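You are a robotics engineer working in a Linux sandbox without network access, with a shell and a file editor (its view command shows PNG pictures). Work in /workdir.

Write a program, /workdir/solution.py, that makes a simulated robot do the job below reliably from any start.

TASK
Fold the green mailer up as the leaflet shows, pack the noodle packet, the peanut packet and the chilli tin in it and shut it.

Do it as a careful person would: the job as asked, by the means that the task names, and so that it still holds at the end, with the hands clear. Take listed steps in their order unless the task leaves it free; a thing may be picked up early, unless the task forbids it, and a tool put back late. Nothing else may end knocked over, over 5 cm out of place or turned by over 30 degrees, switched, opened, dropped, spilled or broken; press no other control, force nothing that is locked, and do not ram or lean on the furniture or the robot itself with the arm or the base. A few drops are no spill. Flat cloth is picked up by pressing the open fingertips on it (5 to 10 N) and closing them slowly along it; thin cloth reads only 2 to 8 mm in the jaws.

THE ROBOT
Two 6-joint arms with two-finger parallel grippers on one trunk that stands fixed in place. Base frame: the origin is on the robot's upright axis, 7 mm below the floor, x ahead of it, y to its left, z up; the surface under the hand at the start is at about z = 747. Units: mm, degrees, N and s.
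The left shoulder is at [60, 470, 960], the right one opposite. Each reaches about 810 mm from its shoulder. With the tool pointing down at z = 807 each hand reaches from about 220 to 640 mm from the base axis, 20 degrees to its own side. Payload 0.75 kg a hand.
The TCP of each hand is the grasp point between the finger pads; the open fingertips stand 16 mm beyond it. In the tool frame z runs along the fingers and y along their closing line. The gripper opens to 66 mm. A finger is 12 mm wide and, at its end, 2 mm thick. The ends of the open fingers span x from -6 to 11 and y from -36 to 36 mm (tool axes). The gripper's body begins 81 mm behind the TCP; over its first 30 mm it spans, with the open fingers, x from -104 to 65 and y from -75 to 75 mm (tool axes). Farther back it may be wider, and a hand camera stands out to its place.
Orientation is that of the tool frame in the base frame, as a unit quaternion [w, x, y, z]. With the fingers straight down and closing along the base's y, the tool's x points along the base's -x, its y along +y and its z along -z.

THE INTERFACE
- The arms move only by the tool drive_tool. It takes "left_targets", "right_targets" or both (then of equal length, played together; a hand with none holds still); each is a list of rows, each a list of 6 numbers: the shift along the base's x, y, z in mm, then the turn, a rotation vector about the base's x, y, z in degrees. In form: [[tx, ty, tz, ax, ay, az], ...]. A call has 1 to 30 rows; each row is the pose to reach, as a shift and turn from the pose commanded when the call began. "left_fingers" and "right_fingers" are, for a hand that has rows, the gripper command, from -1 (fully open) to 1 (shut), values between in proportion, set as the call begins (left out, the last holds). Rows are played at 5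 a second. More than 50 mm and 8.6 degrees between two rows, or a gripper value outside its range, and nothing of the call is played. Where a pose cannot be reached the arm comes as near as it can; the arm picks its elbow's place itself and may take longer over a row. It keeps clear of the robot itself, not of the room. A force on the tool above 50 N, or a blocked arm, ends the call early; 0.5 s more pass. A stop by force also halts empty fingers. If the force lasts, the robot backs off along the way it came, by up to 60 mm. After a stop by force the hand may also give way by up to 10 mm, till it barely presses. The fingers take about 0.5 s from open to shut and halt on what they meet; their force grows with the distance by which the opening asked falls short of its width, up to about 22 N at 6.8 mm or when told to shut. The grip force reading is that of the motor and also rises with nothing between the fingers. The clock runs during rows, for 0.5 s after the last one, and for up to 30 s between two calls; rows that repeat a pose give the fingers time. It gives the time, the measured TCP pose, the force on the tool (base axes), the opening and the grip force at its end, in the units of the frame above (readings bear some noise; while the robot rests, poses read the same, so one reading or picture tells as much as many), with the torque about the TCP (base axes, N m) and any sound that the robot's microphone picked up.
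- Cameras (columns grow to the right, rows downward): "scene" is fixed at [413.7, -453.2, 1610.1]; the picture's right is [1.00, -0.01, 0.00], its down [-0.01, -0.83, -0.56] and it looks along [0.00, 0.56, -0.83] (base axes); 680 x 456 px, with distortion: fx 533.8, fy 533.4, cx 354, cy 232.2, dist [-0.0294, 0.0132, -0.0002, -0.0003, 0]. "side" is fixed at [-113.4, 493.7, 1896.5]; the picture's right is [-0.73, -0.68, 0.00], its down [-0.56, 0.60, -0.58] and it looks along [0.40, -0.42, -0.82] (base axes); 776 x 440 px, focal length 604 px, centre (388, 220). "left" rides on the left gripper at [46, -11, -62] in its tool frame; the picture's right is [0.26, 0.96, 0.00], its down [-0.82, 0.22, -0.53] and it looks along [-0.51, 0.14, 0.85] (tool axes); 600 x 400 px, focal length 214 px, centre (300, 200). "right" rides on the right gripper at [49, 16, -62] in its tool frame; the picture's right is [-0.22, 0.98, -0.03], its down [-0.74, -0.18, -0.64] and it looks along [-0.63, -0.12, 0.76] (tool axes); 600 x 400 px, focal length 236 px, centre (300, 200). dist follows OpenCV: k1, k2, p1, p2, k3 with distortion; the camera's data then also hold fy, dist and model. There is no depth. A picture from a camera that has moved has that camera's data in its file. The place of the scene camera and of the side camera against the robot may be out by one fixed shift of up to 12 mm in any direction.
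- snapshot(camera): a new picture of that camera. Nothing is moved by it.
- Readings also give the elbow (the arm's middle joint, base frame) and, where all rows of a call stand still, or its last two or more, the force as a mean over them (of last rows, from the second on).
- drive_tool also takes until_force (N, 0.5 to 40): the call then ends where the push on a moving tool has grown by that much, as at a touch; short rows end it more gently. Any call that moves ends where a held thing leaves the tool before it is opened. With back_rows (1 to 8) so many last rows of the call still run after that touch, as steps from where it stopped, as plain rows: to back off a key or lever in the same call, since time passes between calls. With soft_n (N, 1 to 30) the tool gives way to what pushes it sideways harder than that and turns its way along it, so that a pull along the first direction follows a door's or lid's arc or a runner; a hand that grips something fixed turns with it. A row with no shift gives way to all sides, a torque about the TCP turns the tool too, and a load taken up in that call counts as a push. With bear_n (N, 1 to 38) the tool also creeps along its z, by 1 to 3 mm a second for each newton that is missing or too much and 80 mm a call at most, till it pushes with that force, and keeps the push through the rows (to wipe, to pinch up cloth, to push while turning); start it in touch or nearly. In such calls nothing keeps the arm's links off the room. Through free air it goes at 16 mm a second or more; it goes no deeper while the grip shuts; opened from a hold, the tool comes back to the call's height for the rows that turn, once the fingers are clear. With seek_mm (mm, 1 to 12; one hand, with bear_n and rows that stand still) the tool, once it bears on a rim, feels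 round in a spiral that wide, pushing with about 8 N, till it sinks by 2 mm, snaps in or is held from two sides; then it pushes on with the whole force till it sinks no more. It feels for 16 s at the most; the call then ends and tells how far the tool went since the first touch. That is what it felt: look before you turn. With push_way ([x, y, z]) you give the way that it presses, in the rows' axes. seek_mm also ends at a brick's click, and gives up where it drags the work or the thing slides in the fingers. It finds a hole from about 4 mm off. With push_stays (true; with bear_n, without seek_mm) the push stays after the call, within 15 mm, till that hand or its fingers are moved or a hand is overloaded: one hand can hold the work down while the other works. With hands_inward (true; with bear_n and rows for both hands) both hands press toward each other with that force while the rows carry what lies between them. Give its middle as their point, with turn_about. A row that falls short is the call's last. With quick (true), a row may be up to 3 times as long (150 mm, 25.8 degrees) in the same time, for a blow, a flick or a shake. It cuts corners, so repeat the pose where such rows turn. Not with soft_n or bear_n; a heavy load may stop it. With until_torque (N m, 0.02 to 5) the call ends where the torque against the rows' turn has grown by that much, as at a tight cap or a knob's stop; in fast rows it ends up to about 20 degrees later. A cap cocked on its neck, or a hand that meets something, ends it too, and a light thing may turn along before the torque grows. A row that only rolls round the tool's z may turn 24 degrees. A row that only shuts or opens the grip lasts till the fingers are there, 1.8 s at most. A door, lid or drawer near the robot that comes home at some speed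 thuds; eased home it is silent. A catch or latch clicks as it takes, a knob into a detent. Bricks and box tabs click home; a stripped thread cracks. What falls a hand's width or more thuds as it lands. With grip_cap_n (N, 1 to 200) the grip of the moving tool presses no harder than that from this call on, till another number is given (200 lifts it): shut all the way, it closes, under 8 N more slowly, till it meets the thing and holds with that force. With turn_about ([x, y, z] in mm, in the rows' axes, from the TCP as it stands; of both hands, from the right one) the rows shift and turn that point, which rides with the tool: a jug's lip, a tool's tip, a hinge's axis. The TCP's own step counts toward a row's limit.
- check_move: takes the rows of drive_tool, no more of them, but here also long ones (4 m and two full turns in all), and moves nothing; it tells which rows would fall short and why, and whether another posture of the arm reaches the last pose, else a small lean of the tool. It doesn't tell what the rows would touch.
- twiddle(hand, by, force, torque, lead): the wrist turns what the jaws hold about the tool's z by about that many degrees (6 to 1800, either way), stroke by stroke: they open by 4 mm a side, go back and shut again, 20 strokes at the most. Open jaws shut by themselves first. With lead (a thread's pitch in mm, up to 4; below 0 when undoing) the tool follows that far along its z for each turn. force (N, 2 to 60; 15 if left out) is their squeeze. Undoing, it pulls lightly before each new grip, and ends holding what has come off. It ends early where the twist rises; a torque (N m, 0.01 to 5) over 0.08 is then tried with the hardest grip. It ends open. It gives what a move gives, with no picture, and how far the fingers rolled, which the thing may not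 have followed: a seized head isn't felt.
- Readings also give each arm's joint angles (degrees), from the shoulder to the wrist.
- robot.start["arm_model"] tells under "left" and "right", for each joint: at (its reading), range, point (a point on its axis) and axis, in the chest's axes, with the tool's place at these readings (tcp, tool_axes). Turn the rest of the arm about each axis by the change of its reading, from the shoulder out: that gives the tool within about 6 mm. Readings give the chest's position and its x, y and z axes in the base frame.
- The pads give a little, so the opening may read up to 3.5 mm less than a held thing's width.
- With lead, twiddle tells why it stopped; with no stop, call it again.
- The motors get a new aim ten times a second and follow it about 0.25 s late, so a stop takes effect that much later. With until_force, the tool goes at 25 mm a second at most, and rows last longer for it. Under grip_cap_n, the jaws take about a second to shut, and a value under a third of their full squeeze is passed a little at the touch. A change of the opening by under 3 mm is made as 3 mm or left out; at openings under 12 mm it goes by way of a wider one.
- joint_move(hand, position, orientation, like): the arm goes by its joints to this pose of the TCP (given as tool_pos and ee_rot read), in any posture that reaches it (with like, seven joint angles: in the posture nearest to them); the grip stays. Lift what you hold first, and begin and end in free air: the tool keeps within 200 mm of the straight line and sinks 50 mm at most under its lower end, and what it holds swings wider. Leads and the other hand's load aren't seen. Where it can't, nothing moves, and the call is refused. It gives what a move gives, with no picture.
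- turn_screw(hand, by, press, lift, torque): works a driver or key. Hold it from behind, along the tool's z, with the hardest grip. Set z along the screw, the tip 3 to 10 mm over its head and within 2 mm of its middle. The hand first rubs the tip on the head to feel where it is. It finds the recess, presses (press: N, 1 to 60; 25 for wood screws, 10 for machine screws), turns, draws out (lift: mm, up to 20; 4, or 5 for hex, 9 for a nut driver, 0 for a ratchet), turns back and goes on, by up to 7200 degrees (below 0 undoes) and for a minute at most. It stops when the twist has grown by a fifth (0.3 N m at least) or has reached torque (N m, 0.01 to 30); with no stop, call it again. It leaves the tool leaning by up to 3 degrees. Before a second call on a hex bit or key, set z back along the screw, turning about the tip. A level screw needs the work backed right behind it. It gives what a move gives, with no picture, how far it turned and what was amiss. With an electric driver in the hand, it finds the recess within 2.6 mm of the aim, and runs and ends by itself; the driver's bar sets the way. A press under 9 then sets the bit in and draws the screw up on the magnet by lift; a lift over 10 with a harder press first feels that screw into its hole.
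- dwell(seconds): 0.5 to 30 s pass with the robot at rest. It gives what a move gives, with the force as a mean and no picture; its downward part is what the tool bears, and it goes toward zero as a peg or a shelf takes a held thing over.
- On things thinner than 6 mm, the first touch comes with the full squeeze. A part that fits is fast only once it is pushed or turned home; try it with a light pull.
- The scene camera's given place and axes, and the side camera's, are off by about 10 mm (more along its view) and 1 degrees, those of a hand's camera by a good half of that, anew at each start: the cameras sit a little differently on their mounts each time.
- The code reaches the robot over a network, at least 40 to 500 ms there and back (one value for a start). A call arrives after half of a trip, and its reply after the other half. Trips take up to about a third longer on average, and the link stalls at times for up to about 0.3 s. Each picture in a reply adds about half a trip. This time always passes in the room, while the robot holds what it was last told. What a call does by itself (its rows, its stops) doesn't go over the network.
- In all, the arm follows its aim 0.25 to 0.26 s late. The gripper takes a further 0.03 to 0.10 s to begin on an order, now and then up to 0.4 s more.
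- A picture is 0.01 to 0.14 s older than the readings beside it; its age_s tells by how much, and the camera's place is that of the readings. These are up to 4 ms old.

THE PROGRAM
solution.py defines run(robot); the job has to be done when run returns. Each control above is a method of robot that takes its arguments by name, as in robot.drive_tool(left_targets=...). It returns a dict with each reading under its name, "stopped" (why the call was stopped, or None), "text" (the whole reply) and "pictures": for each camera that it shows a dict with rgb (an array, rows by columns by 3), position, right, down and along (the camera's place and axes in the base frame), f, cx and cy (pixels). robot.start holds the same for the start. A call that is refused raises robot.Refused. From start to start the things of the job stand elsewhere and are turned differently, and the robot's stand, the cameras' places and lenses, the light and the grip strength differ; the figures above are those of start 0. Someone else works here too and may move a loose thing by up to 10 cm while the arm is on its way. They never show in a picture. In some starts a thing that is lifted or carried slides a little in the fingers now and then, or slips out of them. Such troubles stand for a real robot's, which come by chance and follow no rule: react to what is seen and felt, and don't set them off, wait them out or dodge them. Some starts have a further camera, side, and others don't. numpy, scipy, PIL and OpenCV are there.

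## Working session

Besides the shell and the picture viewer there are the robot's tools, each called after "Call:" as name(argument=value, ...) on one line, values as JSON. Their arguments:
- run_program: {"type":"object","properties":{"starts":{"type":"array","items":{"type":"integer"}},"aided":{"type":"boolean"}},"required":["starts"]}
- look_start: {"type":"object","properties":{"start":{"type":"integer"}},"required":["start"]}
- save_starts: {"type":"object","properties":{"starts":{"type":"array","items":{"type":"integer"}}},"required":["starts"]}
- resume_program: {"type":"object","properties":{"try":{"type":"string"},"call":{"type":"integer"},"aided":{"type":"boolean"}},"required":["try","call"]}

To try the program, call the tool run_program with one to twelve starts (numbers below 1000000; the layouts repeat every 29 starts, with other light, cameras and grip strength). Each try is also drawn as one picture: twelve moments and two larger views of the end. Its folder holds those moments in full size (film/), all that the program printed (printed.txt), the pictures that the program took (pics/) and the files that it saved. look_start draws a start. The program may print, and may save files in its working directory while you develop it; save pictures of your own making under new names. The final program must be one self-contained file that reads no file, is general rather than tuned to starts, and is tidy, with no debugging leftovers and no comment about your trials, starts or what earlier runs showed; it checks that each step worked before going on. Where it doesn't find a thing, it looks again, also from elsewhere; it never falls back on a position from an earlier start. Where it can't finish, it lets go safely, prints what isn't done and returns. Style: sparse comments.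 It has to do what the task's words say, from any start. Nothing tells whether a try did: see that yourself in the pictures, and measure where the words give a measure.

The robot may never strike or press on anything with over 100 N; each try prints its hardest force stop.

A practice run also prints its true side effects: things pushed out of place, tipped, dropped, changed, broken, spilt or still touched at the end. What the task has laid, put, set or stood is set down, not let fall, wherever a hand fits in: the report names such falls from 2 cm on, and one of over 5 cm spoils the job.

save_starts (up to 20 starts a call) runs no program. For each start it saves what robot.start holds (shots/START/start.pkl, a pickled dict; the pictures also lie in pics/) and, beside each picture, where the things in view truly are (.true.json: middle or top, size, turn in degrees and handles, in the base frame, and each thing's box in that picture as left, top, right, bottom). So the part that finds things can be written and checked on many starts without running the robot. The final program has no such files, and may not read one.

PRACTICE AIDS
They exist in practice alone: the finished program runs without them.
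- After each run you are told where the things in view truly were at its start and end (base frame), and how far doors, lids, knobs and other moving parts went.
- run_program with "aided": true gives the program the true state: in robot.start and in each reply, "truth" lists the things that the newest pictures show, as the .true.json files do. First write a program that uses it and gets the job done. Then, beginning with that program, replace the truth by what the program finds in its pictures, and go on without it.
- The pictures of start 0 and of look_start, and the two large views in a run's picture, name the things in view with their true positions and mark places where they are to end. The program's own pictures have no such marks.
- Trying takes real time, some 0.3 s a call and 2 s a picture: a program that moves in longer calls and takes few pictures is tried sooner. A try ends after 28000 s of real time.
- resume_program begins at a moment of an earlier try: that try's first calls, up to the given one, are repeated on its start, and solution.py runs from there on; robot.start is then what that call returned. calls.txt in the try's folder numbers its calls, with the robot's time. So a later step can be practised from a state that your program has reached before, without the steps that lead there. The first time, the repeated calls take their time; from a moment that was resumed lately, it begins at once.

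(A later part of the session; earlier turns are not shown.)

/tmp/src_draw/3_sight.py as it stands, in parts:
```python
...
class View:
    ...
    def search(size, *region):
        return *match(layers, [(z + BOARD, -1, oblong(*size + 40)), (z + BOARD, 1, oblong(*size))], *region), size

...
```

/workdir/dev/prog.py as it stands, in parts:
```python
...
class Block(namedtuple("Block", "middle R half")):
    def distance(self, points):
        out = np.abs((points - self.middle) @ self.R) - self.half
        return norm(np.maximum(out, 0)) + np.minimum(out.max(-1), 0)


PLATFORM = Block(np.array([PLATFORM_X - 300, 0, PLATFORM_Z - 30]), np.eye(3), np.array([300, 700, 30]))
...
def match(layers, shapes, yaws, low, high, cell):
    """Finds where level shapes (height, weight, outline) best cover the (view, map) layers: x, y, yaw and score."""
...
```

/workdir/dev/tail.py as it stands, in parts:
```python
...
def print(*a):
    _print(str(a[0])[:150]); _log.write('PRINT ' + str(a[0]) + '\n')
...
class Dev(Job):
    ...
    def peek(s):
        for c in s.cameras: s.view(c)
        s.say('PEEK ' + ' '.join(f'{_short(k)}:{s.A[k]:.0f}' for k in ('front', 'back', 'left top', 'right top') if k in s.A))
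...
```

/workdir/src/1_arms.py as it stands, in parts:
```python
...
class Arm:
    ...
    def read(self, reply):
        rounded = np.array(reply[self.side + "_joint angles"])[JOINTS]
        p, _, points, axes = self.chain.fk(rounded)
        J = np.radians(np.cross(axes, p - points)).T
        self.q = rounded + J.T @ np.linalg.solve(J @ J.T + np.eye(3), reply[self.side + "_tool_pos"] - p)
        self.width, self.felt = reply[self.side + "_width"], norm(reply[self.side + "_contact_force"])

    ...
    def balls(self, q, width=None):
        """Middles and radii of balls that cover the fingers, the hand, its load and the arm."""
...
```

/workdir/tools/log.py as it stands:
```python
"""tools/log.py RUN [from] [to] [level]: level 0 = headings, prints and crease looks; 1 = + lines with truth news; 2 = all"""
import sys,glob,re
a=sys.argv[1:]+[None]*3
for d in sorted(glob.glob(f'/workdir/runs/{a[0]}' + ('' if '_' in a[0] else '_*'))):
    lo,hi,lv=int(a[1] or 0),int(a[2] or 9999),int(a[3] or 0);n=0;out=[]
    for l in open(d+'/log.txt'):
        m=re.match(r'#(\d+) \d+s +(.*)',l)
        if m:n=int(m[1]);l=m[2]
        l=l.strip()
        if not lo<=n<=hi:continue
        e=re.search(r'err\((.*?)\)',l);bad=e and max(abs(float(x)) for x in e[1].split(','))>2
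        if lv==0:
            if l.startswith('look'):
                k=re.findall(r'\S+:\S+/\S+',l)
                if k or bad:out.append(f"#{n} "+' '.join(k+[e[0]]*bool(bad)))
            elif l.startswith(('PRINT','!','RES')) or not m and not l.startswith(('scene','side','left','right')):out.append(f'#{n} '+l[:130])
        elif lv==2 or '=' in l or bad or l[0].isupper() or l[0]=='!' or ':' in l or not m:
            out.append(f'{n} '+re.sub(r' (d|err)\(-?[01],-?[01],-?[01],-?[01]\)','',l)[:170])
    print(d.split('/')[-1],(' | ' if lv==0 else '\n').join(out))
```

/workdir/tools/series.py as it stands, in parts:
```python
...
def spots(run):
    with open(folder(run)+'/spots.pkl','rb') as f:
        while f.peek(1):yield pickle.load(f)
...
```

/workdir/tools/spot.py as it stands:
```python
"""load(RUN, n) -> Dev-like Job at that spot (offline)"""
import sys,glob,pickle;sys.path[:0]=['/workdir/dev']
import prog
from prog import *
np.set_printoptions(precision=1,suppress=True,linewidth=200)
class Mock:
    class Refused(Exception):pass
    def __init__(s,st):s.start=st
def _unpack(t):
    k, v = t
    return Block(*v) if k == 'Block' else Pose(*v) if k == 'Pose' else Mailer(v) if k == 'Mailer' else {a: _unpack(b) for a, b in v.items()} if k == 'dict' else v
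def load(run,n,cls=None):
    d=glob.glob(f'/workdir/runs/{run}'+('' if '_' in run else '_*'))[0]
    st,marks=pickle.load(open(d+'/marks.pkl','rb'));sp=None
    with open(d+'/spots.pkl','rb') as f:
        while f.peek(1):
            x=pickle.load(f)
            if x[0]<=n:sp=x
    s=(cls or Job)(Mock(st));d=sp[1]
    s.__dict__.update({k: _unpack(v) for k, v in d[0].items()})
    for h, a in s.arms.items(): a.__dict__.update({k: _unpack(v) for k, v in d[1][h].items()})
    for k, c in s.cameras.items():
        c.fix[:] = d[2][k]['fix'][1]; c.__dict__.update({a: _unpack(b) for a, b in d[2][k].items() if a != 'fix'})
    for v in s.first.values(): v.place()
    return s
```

View /workdir/view/a.png

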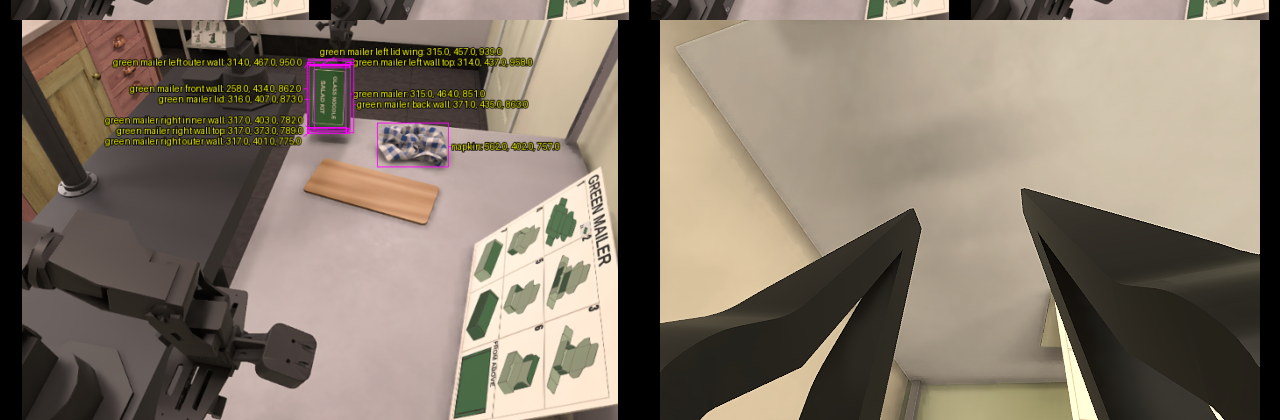

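```bash
cd /workdir && cat > /tmp/a.py <<'E'
import sys;sys.path[:0]=['/workdir/tools']
from spot import *
from spot import _unpack
np.set_printoptions(precision=0)
for r in ('142_start4','142_start22'):
  for l in open(f'runs/{r}/log.txt'):
    if '?' in l and "robot's body" in l:
        n=int(l.split()[0][1:]);j=load(r,n);h=l.split()[3];a=j.arms[h]
        m,ra=a.balls(a.q-a.offset);G=PLATFORM.distance(m)-ra;k=G.argsort()[:2]
        print(r,n,h,re.findall(r'short by \S+',l),G[k],k,m[k[0]],ra[k[0]],a.q)
# closest accepted commands
o=[]
for d in sorted(glob.glob('runs/14[02]_*')):
    j=load(d.split('/')[1],1e9);seen=set()
    with open(d+'/spots.pkl','rb') as f:
        while f.peek(1):
            n,x=pickle.load(f)
            for h,a in j.arms.items():
                q=x[1][h]['q_cmd'][1]
                if tuple(q) in seen:continue
                seen.add(tuple(q));m,ra=a.balls(q-a.offset,x[1][h]['width'][1]);G=PLATFORM.distance(m)-ra
                if G.min()<14:o.append((round(G.min()),d[5:],n,h,int(G.argmin()),m[G.argmin()]))
for k in sorted(o,key=lambda k:k[0])[:22]:print(*k)
E
python3 /tmp/a.py; python3 tools/log.py 142_start22 51 300 2 | grep -E "PLACE|CREASE|PRINT|look|M=" | cut -c1-110 | head -70
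```

```text
142_start4 57 right ['short by 5.0'] [0. 6.] [20 25] [ 189. -462.  858.] 19.0 [ -4.  15. 149.   7.  33. 103.]
142_start4 75 left ['short by 9.0'] [-3. -3.] [20 25] [ 199. -112.  836.] 19.0 [ 69.  58.  62.  30.  27. -44.]
142_start4 93 left ['short by 28.0'] [-2. -2.] [20 25] [ 200. -111.  836.] 19.0 [ 68.  58.  63.  31.  27. -46.]
142_start4 94 left ['short by 33.0'] [-2. -2.] [20 25] [ 200. -111.  836.] 19.0 [ 68.  58.  63.  31.  27. -46.]
142_start4 95 left ['short by 21.0'] [-2. -2.] [20 25] [ 200. -111.  836.] 19.0 [ 68.  58.  63.  31.  27. -46.]
142_start4 101 left ['short by 29.0'] [-2. -2.] [20 25] [ 200. -111.  836.] 19.0 [ 68.  58.  63.  31.  27. -46.]
142_start4 102 left ['short by 35.0'] [-2. -2.] [20 25] [ 200. -111.  836.] 19.0 [ 68.  58.  63.  31.  27. -46.]
142_start4 103 left ['short by 21.0'] [-2. -2.] [20 25] [ 200. -111.  836.] 19.0 [ 68.  58.  63.  31.  27. -46.]
142_start4 109 left ['short by 30.0'] [-2. -2.] [20 25] [ 200. -111.  836.] 19.0 [ 68.  58.  63.  31.  27. -46.]
142_start4 110 left ['short by 34.0'] [-2. -2.] [20 25] [ 200. -111.  836.] 19.0 [ 68.  58.  63.  31.  27. -46.]
142_start4 111 left ['short by 20.0'] [-2. -2.] [20 25] [ 200. -111.  836.] 19.0 [ 68.  58.  63.  31.  27. -46.]
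142_start4 117 left ['short by 28.0'] [-2. -2.] [20 25] [ 200. -111.  836.] 19.0 [ 68.  58.  63.  31.  27. -46.]
142_start4 118 left ['short by 35.0'] [-2. -2.] [20 25] [ 200. -111.  836.] 19.0 [ 68.  58.  63.  31.  27. -46.]
142_start4 119 left ['short by 20.0'] [-2. -2.] [20 25] [ 200. -111.  836.] 19.0 [ 68.  58.  63.  31.  27. -46.]
142_start4 126 left ['short by 30.0'] [-2. -2.] [20 25] [ 200. -111.  836.] 19.0 [ 68.  58.  63.  31.  27. -46.]
142_start22 91 right ['short by 4.0'] [176. 182.] [10 11] [ 269. -350.  998.] 5.0 [ 20. -14. 116.  20.  88.   2.]
142_start22 94 right ['short by 7.0'] [23. 24.] [ 0 10] [ 211. -479.  795.] 5.0 [ -1.  14. 139.  -1.  61. -91.]
-20 140_start12 541 right 29 [ 178. -253.  838.]
-8 142_start4 87 left 20 [192. -84. 772.]
-5 142_start16 68 left 25 [196. -87. 773.]
-5 142_start16 71 left 25 [196. -87. 773.]
-5 142_start22 93 right 0 [ 183. -482.  819.]
-4 142_start4 86 left 25 [198. -74. 792.]
-3 142_start18 102 left 20 [199. -41. 796.]
-2 142_start16 100 left 25 [199. -86. 772.]
-2 142_start16 102 left 25 [199. -86. 772.]
-2 142_start16 133 left 25 [199. -87. 773.]
-2 142_start16 135 left 25 [199. -87. 773.]
-2 142_start16 163 left 25 [199. -79. 774.]
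-2 142_start16 165 left 25 [199. -79. 774.]
-2 142_start16 176 left 25 [200. -79. 774.]
-2 142_start18 71 left 20 [200. -39. 796.]
-2 142_start4 74 left 25 [200. -96. 832.]
0 140_start12 542 right 29 [ 199. -171.  848.]
0 142_start4 75 left 25 [202. -94. 836.]
0 142_start4 93 left 25 [202. -92. 835.]
0 142_start4 94 left 25 [202. -92. 835.]
0 142_start4 100 left 25 [202. -92. 835.]
0 142_start4 101 left 25 [202. -92. 835.]
51 CREASE right wing
51 PLACE (303,-217,731,-6)
54 r(-126,54,70) e(3,1,-0) L(0,-3,3) w0 M=283,-236,732,-31,0
58 look (278,-238,731,-32) d(8,-5,0,-2)
61 l(15,212,67) e(1,3,-3) L(4,-2,-2) w0 M=263,-240,732,-21,0
64 look (257,-242,731,-22) d(-1,-3,0,1)
69 look (257,-242,731,-22)
75 look (257,-242,731,-22)
86 look (259,-243,731,-21) d(2,-1,0,1) Rwing:10/10
86 PLACE (301,-203,731,-5)
87 l(-16,64,7) e(2,-1,2) L(-1,1,-3) w60 M=266,-242,732,-20,0
94 PRINT folding the right wing: row 5 (row 5: the arm would meet the robot's body; short by 7.0 mm and 1.0 de
100 look (260,-243,731,-20) Rwing:9/10
100 PLACE (301,-207,731,-4)
102 r(21,-209,68) e(1,-1,-2) L(-1,1,5) w0 M=272,-213,732,-21,0
106 look (267,-215,731,-22) d(-5,-1,0,1)
109 look (267,-215,731,-22)
114 look (266,-215,731,-22)
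121 PRINT folding the right wing: the fingers lost their hold
127 look (268,-215,731,-21) Rwing:28/28
127 CREASE back
127 PLACE (281,-208,731,-12)
135 look (268,-216,731,-21)
135 PLACE (300,-213,731,-4)
137 r(182,-109,17) e(-3,-1,-0) L(2,1,-2) w2 M=299,-213,732,-3,0
139 look (294,-216,731,-4) d(-6,-3,0,0)
147 look (294,-216,731,-4)
157 look (294,-216,731,-4) back:44/43
157 CREASE back
164 look (294,-216,731,-4)
170 look (295,-216,731,-4)
176 r(-25,-63,31) e(-3,4,9) L(0,4,-30) w66 M=300,-215,732,-3,0 Lbe=-18 Rbe=-18 lid=-20 Rwing=22
181 look (294,-217,731,-4) back:77/81
181 CREASE front
181 PLACE (385,-201,731,5)
193 look (294,-217,731,-4)
193 PLACE (387,-205,731,7)
195 r(77,-69,102) e(0,0,0) L(1,0,-3) w2 M=387,-203,732,8,0 back=77
199 look (382,-207,731,7) d(-5,-2,0,1) err(0,-2,0,1)
210 look (380,-207,731,7) d(-2,1,0,-0) err(-2,-2,0,0)
221 r(-61,29,58) e(-8,-1,1) L(22,12,-18) w52 M=393,-201,732,9,0 front=54
222 r(-24,12,13) e(-20,-18,-20) L(23,12,-12) w38 M=462,-171,732,27,0 front=6
222 PRINT folding the front: the right hand was held off its way
224 l(61,127,5) e(0,-3,-0) L(-5,10,-24) w38 F41 M=457,-175,732,24,0
228 look (453,-180,731,23) d(73,27,0,16) err(1,-3,0,0) front:15/15 back:73/76
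228 PLACE (397,-193,731,7)
229 l(16,106,7) e(1,-3,2) L(-1,6,1) w40 M=457,-177,732,23,0
234 look (453,-182,731,23) d(0,-2,0,-1) err(1,-2,0,1) back:73/76
240 look (453,-183,731,23) err(2,-3,0,1) back:73/76
246 r(-76,27,46) e(1,-3,-1) L(0,0,2) w23 M=457,-178,736,23,2 front=56 Louter=2
246 PRINT folding the front: the fingers lost their hold
247 r(-90,26,98) e(0,-2,-1) L(-7,-2,8) w66 M=458,-178,732,23,0 front=25 Louter=-0
252 look (454,-183,731,23) err(1,-3,0,1) front:25/25 back:73/76
252 PLACE (418,-198,731,3)
258 look (454,-183,731,23) err(1,-2,0,1) back:73/76
264 look (455,-183,731,23) err(0,-3,0,1) back:73/76 M=460,-178,732,23,0
268 r(1,31,36) e(6,1,3) L(-3,-2,-6) w33 M=464,-178,732,24,0 Lfe=-28 front=145 Rfe=-18
273 look (459,-182,731,23) d(4,1,0,1) err(1,-2,0,1) front:74/82 back:73/76
273 CREASE right back ear
273 PLACE (386,-194,731,7)
279 look (459,-183,731,23) err(0,-2,0,0) front:74/82 back:73/76
285 look (459,-183,731,23) err(1,-2,0,0) front:74/82 back:73/76
289 PRINT folding the right back ear: row 2 (row 2: joint 2 at its end (1 is at the shoulder); short by 12.0 m
295 look (460,-184,731,23) err(1,-3,0,0) Rbe:-2/-5 front:85/82 back:73/76
295 PLACE (396,-195,731,6)
```

```bash
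cd /workdir && cat > /tmp/a.py <<'E'
import sys,glob,re
for d in sorted(glob.glob('/workdir/runs/14[02]_*')):
    L=open(d+'/log.txt').read().split('STEP 2')
    if len(L)<2:continue
    L=L[1].split('STEP 3')[0].split('\n');o=[]
    for l in L:
        m=re.match(r'#(\d+) \d+s +r\((-\d+),(\S+),(\d+)\) e\((\S+)\) L\((\S+)\) w(\d+)(.*)',l)
        f=re.search(r' front=(\d+)',l)
        if m and f and 20<int(f[1])<78:o.append(f"({m[2]},{m[4]}) e{m[5]} L{m[6]} w{m[7]} f{f[1]}"+' M'*('M=' in l))
    print(d.split('/')[-1],' | '.join(o[:2]))
E
python3 /tmp/a.py
```

```text
140_start0 (-82,45) e-4,0,-2 L8,3,1 w55 f33 M | (-49,55) e3,-1,2 L5,2,-3 w42 f74 M
140_start1 (-80,46) e-2,0,-1 L6,0,3 w54 f37 | (-50,55) e2,1,2 L7,3,-3 w44 f74
140_start10 (-80,44) e-3,-2,-3 L7,3,1 w55 f35 M | (-50,55) e3,-1,2 L5,1,-1 w41 f75 M
140_start11 (-81,45) e-3,-1,-2 L8,3,2 w54 f36 M | (-49,55) e3,-1,2 L7,4,-4 w41 f76 M
140_start12 (-79,46) e-1,-1,-1 L8,4,-5 w55 f38 | (-50,54) e2,-3,0 L5,2,-1 w42 f75
140_start13 (-78,47) e0,-2,-0 L9,3,-2 w56 f39 | (-68,52) e-16,-2,-1 L31,14,-23 w66 f45
140_start15 (-82,43) e-4,-1,-3 L9,4,-1 w55 f32 M | (-51,56) e1,1,2 L5,1,-1 w46 f69 M
140_start2 (-80,45) e-3,0,-1 L8,4,0 w58 f36 M | (-47,58) e5,0,5 L4,0,-1 w49 f76 M
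140_start3 (-81,46) e-3,0,-1 L8,4,-0 w56 f36 M | (-50,54) e2,-2,1 L5,2,-0 w42 f75 M
140_start5 (-79,45) e-1,-2,-2 L8,3,-4 w53 f38 | (-50,53) e2,-2,-1 L3,0,2 w37 f76
140_start7 (-81,45) e-3,1,-2 L7,1,1 w58 f34 M | (-49,57) e4,0,3 L6,3,-2 w47 f75 M
142_start14 (-80,47) e-2,0,-0 L7,2,3 w56 f37 | (-52,59) e1,-1,2 L5,1,-0 w45 f73
142_start16 (-79,47) e-1,0,-0 L9,2,-1 w54 f39 | (-51,57) e2,0,-0 L3,0,3 w41 f75
142_start17 (-80,46) e-2,1,-1 L6,0,3 w61 f34 M | (-52,59) e1,0,1 L6,2,-5 w52 f70 M
142_start18 (-79,46) e-1,-1,-1 L7,3,-0 w51 f38 | (-51,57) e2,-1,-0 L3,-1,2 w37 f74
142_start19 (-78,45) e0,-1,-2 L5,1,4 w54 f37 M | (-50,59) e3,-1,2 L4,0,1 w38 f76
142_start21 (-80,45) e-3,-1,-2 L12,4,-3 w54 f37 | (-51,59) e2,-1,2 L7,3,-2 w40 f76 M
142_start22 (-78,47) e0,-1,-0 L8,3,2 w53 f38 | (-61,58) e-8,-1,1 L22,12,-18 w52 f54 M
142_start23 (-79,47) e-2,-1,0 L8,2,-4 w52 f41 | (-53,59) e1,-1,1 L4,-1,2 w41 f75
142_start5 (-80,46) e-2,-2,-1 L9,3,-2 w54 f38
142_start6 (-81,46) e-3,0,-1 L7,1,-1 w55 f37 M | (-50,60) e3,0,3 L6,2,-1 w43 f76 M
142_start9 (-81,46) e-3,0,-1 L7,1,1 w55 f34 M | (-51,59) e2,0,2 L6,2,-3 w46 f71 M
```

```bash
cd /workdir && wc -l src/* && cat src/1_arms.py
```

```text
  344 src/1_arms.py
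  143 src/2_model.py
  319 src/3_sight.py
  364 src/4_moves.py
  263 src/5_cell.py
  516 src/6_job.py
 1949 total
"""Folds the green mailer, packs the three goods in it and shuts it.

Units are mm, degrees and N. The mailer's frame has its origin in the middle of the base panel,
u toward the lid and v to the left. A hand's pose is that of its shut fingertips.
"""
import re
from collections import namedtuple
from contextlib import suppress
from itertools import product

import cv2
import numpy as np
from scipy.signal import fftconvolve
from scipy.spatial import cKDTree
from scipy.spatial.distance import cdist
from scipy.spatial.transform import Rotation

X, Y, Z = np.eye(3)
U, V = X, Y
SIGN = {"left": 1, "right": -1}
OTHER = {"left": "right", "right": "left"}
Pose = namedtuple("Pose", "p R push", defaults=(np.zeros(6),))


class Stuck(Exception):
    """A step cannot go on."""


def sin(deg):
    return np.sin(np.radians(deg))


def cos(deg):
    return np.cos(np.radians(deg))


def atan2(y, x):
    return np.degrees(np.arctan2(y, x))


def norm(v):
    return np.linalg.norm(v, axis=-1)


def unit(v):
    return v / (norm(v)[..., None] + 1e-12)


def rot(axis, deg):
    x, y, z = axis
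    K = np.array([[0, -z, y], [z, 0, -x], [-y, x, 0]], float)
    a = np.radians(deg)[..., None, None]
    return np.eye(3) + np.sin(a) * K + (1 - np.cos(a)) * (K @ K)


def turned(R, v):
    return (R @ np.asarray(v)[..., None])[..., 0]


def expm(deg):
    return rot(unit(deg), norm(deg))


def logm(R):
    return Rotation.from_matrix(R).as_rotvec(degrees=True)


def ori(azimuth, tilt, roll):
    """Fingers tilted from straight down toward an azimuth; at roll 0 they close on a level line."""
    return rot(Z, azimuth) @ rot(Y, -tilt) @ rot(Z, roll) @ np.diag([-1.0, 1, -1])


def touch(point, R, finger=0, force=(0, 0, 0)):
    """The pose in which the fingertip that is `finger` mm along the closing line pushes on a point."""
    lever = R[:, 1] * finger
    return Pose(np.asarray(point, float) - lever, R, np.r_[force, np.cross(lever, force)])


def between(a, b, step, turn):
    w = logm(b.R @ a.R.T)
    n = int(max(1, np.ceil(norm(b.p - a.p) / step), np.ceil(norm(w) / turn)))
    return [Pose(a.p + (b.p - a.p) * k, expm(w * k) @ a.R, a.push + (b.push - a.push) * k)
            for k in np.arange(1, n + 1) / n]


# ---------------------------------------------------------------- arms

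JOINTS = [0, 1, 3, 4, 5, 6]
TIP = np.array([3.5, 0.0, 15.5])
STIFFNESS = np.radians([70e3, 175e3, 240e3, 60e3, 135e3, 14e3])
FRICTION = np.array([0.26, 0.66, 0.42, 0.2, 0.15, 0.35])
SAG = np.array([[0, 3.6, 0, 0, 0, 0], [0, 1.45, 1.8, 0, 0, 0], [0, 0.9, 0.9, 2.6, 1.9, 0], [0, 0, 0, 0, 0, -1.8]])

# Balls (x, y, z, radius) about the TCP that cover a finger and the rest of the hand.
FINGER = np.array([(3.5, 1, 11, 5), (3.5, 2, 1, 8), (-2, 5, -12, 9), (9, 5, -12, 9), (-6, 10, -28, 12),
                   (13, 10, -28, 12), (-9, 15, -46, 16), (16, 15, -46, 16), (-7, 20, -65, 18), (14, 20, -65, 18)])
PALM = np.array([(x, y, -88, 19) for x in (-9, 22) for y in range(-60, 61, 30)]
                + [(-92, 0, -108, 24), (-92, 0, -130, 24), (-70, 0, -108, 24), (-50, 0, -128, 26)]
                + [(0, 0, z, 38) for z in (-130, -165, -200)])


class Chain:
    """The kinematics of one arm; every method takes arrays of postures or poses too."""

    def __init__(self, start, side):
        model = start["arm_model"][side]
        origin = np.array(start["chest position"])
        self.at = np.array(model["at"])[JOINTS]
        self.low, self.high = np.array(model["range"])[JOINTS].T
        self.points = np.array(model["point"])[JOINTS] + origin
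        self.axes = unit(np.array(model["axis"])[JOINTS])
        self.tcp = np.array(model["tcp"]) + origin
        self.R = Rotation.from_matrix(np.array(model["tool_axes"]).T).as_matrix()
        tcp, self.level, points, axes = self.fk(np.array([0, 0, 90.0, 0, 0, 0]))
        self.shoulder = points[1]
        self.upper, self.fore = points[2] - points[1], points[4] - points[2]
        self.length = norm(self.upper) + norm(self.fore)
        self.hand = (tcp - points[4]) @ self.level
        self.signs = np.sign(axes[range(6), [2, 1, 1, 0, 1, 0]])

    def fk(self, q):
        """The TCP's place and axes, and a point on each joint's axis and its direction."""
        R, t = np.broadcast_to(np.eye(3), q.shape[:-1] + (3, 3)), np.zeros(3)
        points, axes = [], []
        for j, (point, axis) in enumerate(zip(self.points, self.axes)):
            points.append(R @ point + t)
            axes.append(R @ axis)
            R = R @ rot(axis, q[..., j] - self.at[j])
            t = points[-1] - R @ point
        return R @ self.tcp + t, R @ self.R, np.stack(points, -2), np.stack(axes, -2)

    def steps(self, a, b):
        """How many rows it takes from one posture to another."""
        ends = [Pose(*self.fk(q)[:2]) for q in (a, b)]
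        return max(len(between(*ends, 45, 8)), int(abs(b[3] - a[3]) / 7) + 1)

    def ik(self, p, R):
        """Both postures of the wrist, along the first axis."""
        w = p - R @ self.hand - self.shoulder
        a, b, c = norm(self.upper), norm(self.fore), norm(w)
        yaw, rise = atan2(w[..., 1], w[..., 0]), np.arcsin(w[..., 2] / c)
        upper = rise + np.arccos(np.clip((a * a + c * c - b * b) / (2 * a * c), -1, 1))
        fore = rise - np.arccos(np.clip((b * b + c * c - a * a) / (2 * b * c), -1, 1))
        lift = atan2(self.upper[2], self.upper[0]) - np.degrees(upper)
        pitch = atan2(self.fore[2], self.fore[0]) - np.degrees(fore)
        M = np.swapaxes(rot(Z, yaw) @ rot(Y, pitch), -1, -2) @ R @ self.level.T
        bend = np.degrees(np.arccos(np.clip(M[..., 0, 0], -1, 1)))
        return self.signs * np.array([
            np.stack([yaw, lift, 90 + pitch - lift, atan2(s * M[..., 1, 0], -s * M[..., 2, 0]), s * bend,
                      atan2(s * M[..., 0, 1], s * M[..., 0, 2])], -1) for s in (1, -1)])


class Arm:
    """One arm with its joint offsets, sag, friction and give."""

    def __init__(self, start, side):
        self.side = side
        self.chain = Chain(start, side)
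        self.offset = np.zeros(6)
        self.carried = np.zeros((0, 4))
        self.overloads = 0
        self.read(start)
        self.rest()
        p, R = self.chain.fk(self.q)[:2]
        self.lens = (np.array(start["pictures"][side]["position"]) - p) @ R

    def read(self, reply):
        rounded = np.array(reply[self.side + "_joint angles"])[JOINTS]
        p, _, points, axes = self.chain.fk(rounded)
        J = np.radians(np.cross(axes, p - points)).T
        self.q = rounded + J.T @ np.linalg.solve(J @ J.T + np.eye(3), reply[self.side + "_tool_pos"] - p)
        self.width, self.felt = reply[self.side + "_width"], norm(reply[self.side + "_contact_force"])

    def note(self, state):
        self.q_aim, self.q_cmd, self.lead, self.push = state

    def rest(self):
        self.note((self.q, self.q - self.sag(self.q), np.zeros(6), np.zeros(6)))

    def pinches(self):
        return 0.5 < self.width < 25

    def sag(self, q):
        p, R, points, axes = self.chain.fk(q)
        links = [points[2] - points[1], points[4] - points[2], p - points[4], 100 * R[:, 0]]
        return np.sum(np.cross(links, -1e-3 * Z) @ axes.T * SAG, 0)

    def give(self, q, push):
        p, R, points, axes = self.chain.fk(q)
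        return (np.cross(axes, p + R @ TIP - points) @ push[:3] + axes @ push[3:]) / STIFFNESS

    def digs(self, q, way):
        """Whether the drag on a fingertip that slides along the table wedges it against the table."""
        p, R, points, axes = self.chain.fk(q)
        lever = np.cross(axes, p + R @ TIP - points)
        return lever[:, 2] / STIFFNESS @ lever @ (way - 0.02 * Z) > 0

    def load(self):
        """The force with which the hand pushes, from how far its joints trail their aims."""
        p, R, points, axes = self.chain.fk(self.q)
        lever = np.cross(axes, p + R @ TIP - points) / (STIFFNESS * FRICTION)[:, None]
        trail = self.q_aim + self.give(self.q_aim, self.push) - self.q
        return np.linalg.lstsq(lever, trail / FRICTION, rcond=None)[0]

    def tip_at(self, q):
        p, R = self.chain.fk(q + self.offset)[:2]
        return Pose(p + R @ TIP, R)

    def pose(self):
        return self.tip_at(self.q)

    def aim(self):
        return self.tip_at(self.q_aim)._replace(push=self.push)

    def postures(self, p, R):
        return self.chain.ik(p - R @ TIP, R) - self.offset

    def ease(self, p, R):
        """For each posture of the wrist, the joint path through the poses and its room to the joints' limits."""
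        q = np.unwrap(self.postures(p, R), period=360, axis=-2)
        room = np.minimum(q - self.chain.low, self.chain.high - q).min(-2)
        rolls = np.maximum(room[..., [3, 5]].min(-1), (12 - 1.5 * np.abs(q[..., 4]).min(-1)).clip(-10))
        reach = self.chain.length - norm(p - R @ (TIP + self.chain.hand) - self.chain.shoulder).max(-1)
        return q, np.minimum(np.minimum(rolls, reach / 2), room[..., [0, 1, 2, 4]].min(-1))

    def solve(self, pose, near):
        """The posture for a pose; at gimbal lock or a joint's limit the hand's direction gives way a little."""
        q, stiff, rest = near, np.full(6, 0.05), near
        for _ in range(6):
            p, R, points, axes = self.chain.fk(q + self.offset)
            tip, inside = p + R @ TIP, q.clip(self.chain.low + 1.5, self.chain.high - 1.5)
            stiff, rest = np.where(q == inside, stiff, 30), np.where(q == inside, rest, inside)
            J = np.vstack([np.radians(np.cross(axes, tip - points)).T, axes.T, np.diag(stiff)])
            error = np.r_[pose.p - tip, logm(pose.R @ R.T), stiff * (rest - q)]
            q = q + np.linalg.lstsq(J, error, rcond=None)[0].clip(-15, 15)
        if norm(error[:6]) > 9:
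            raise Stuck(f"the {self.side} hand does not reach {np.round(pose.p)}")
        return q

    def follow(self, poses):
        """The joint path through the poses that goes on from the present posture."""
        path = [(self.q_aim, self.push)]
        for pose in poses:
            path.append((self.solve(pose, path[-1][0]), pose.push))
        return path[1:]

    def commands(self, path):
        """Motor aims that lead each joint by its friction and hold it up against its sag."""
        out, lead = [], self.lead
        at = self.q_aim + self.give(self.q_aim, self.push) if self.push.any() else self.q
        for q, push in path:
            free = q + self.give(q, push)
            moves = np.abs(free - at) > 0.04
            lead, at = np.where(moves, np.sign(free - at), lead), np.where(moves, free, at)
            out.append((q, free - self.sag(q) + lead * FRICTION, lead, push))
        return out

    def balls(self, q, width=None):
        """Middles and radii of balls that cover the fingers, the hand, its load and the arm."""
        p, R, points, _ = self.chain.fk(q + self.offset)
        finger = FINGER + [0, (self.width if width is None else width) / 2, 0, 0]
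        hand = np.vstack([finger, finger * [1, -1, 1, 1], PALM, [*self.lens - 8 * Z, 25], self.carried])
        shares = np.linspace(0, 0.84, 6)[:, None]
        links = [points[..., [a], :] * (1 - shares) + points[..., [b], :] * shares for a, b in ((2, 4), (2, 1))]
        middles = [p[..., None, :] + hand[:, :3] @ np.swapaxes(R, -1, -2), links[0], links[1][..., 1:4, :]]
        return np.concatenate(middles, -2), np.r_[hand[:, 3], np.full(9, 48.0)]


class Body:
    """Drives both arms along joint paths."""

    def __init__(self, robot):
        self.robot = robot
        self.arms = {side: Arm(robot.start, side) for side in SIGN}
        self.clicks = 0

    def take(self, reply):
        self.clicks += str(reply.get("heard")).count("click")
        for arm in self.arms.values():
            arm.read(reply)
        return reply

    def swing(self, side, q, push=np.zeros(6)):
        """Goes to a posture on a straight line in joint space."""
        arm = self.arms[side]
        state = arm.commands([(q, push)])[0]
        p, R = arm.chain.fk(state[1])[:2]
        try:
            reply = self.take(self.robot.joint_move(
                hand=side, position=p.tolist(), like=np.insert(state[1], 2, 0).tolist(),
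                orientation=np.roll(Rotation.from_matrix(R).as_quat(), 1).tolist()))
        except self.robot.Refused:
            return self.play({side: [(k, push) for k in np.linspace(arm.q_aim, q, int(norm(q - arm.q_aim) / 4) + 2)]})
        if reply["stopped"]:
            for arm in self.arms.values():
                arm.rest()
            raise Stuck(f"the {side} arm met something")
        arm.note(state)

    def rows(self, paths):
        """For each row and hand the state that it leads to, in steps that the robot's solver can follow."""
        count = max(map(len, paths.values()))
        plans = {s: self.arms[s].commands(path + path[-1:] * (count - len(path))) for s, path in paths.items()}
        rows, last = [], {s: self.arms[s].q_cmd for s in plans}
        for i in range(count):
            goals = {s: plan[i][1] for s, plan in plans.items()}
            parts = max(self.arms[s].chain.steps(last[s], goals[s]) for s in plans)
            for k in np.arange(1, parts + 1) / parts:
                rows.append({s: (plan[i][0], last[s] + k * (goals[s] - last[s]), *plan[i][2:]) for s, plan in plans.items()})
            last = goals
        return rows

    def drive(self, rows, **args):
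        """Plays rows in one call; tells how many were played and what ended it early."""
        for s in rows[0]:
            p, R = self.arms[s].chain.fk(np.array([self.arms[s].q_cmd] + [row[s][1] for row in rows]))[:2]
            args[s + "_targets"] = np.c_[p[1:] - p[0], logm(R[1:] @ R[0].T)].tolist()
        try:
            reply = self.take(self.robot.drive_tool(**args))
        except self.robot.Refused as refusal:
            raise Stuck(refusal) from None
        stopped = reply["stopped"] or "".join(reply[key] for key in reply if "out of reach" in key)
        played = int(re.findall(r"\d+|$", stopped)[0] or 1) if stopped else len(rows)
        for s, state in rows[:played][-1].items():
            self.arms[s].note(state)
        for s in self.arms if reply["stopped"] else rows[0] if stopped else ():
            self.arms[s].rest()
            self.arms[s].overloads += f"{s} hand): the force" in stopped
        return played, stopped

    def play(self, paths, widths=None, cap=None):
        """Plays joint paths, a row a point; the jaws go to `widths` with at most the force `cap`."""
        rows, halts = self.rows(paths), 0
        still = {s: [(arm.q_aim, arm.push)] for s, arm in self.arms.items()}
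        args = {s + "_fingers": float(np.clip(1 - w / 33, -1, 1)) for s, w in (widths or {}).items()}
        if args:
            args["grip_cap_n"] = cap or 200
        while rows:
            played, stopped = self.drive(rows[:30], **args)
            last, rows, args, halts = rows[-1:], rows[played:], {}, halts + bool(stopped)
            if halts > 3 or stopped and not re.search("left the tool|from this posture", stopped):
                raise Stuck(stopped)
            if stopped:
                rows = self.rows({**still, **{s: [row[s][::3] for row in rows or last] for s in last[0]}})
```

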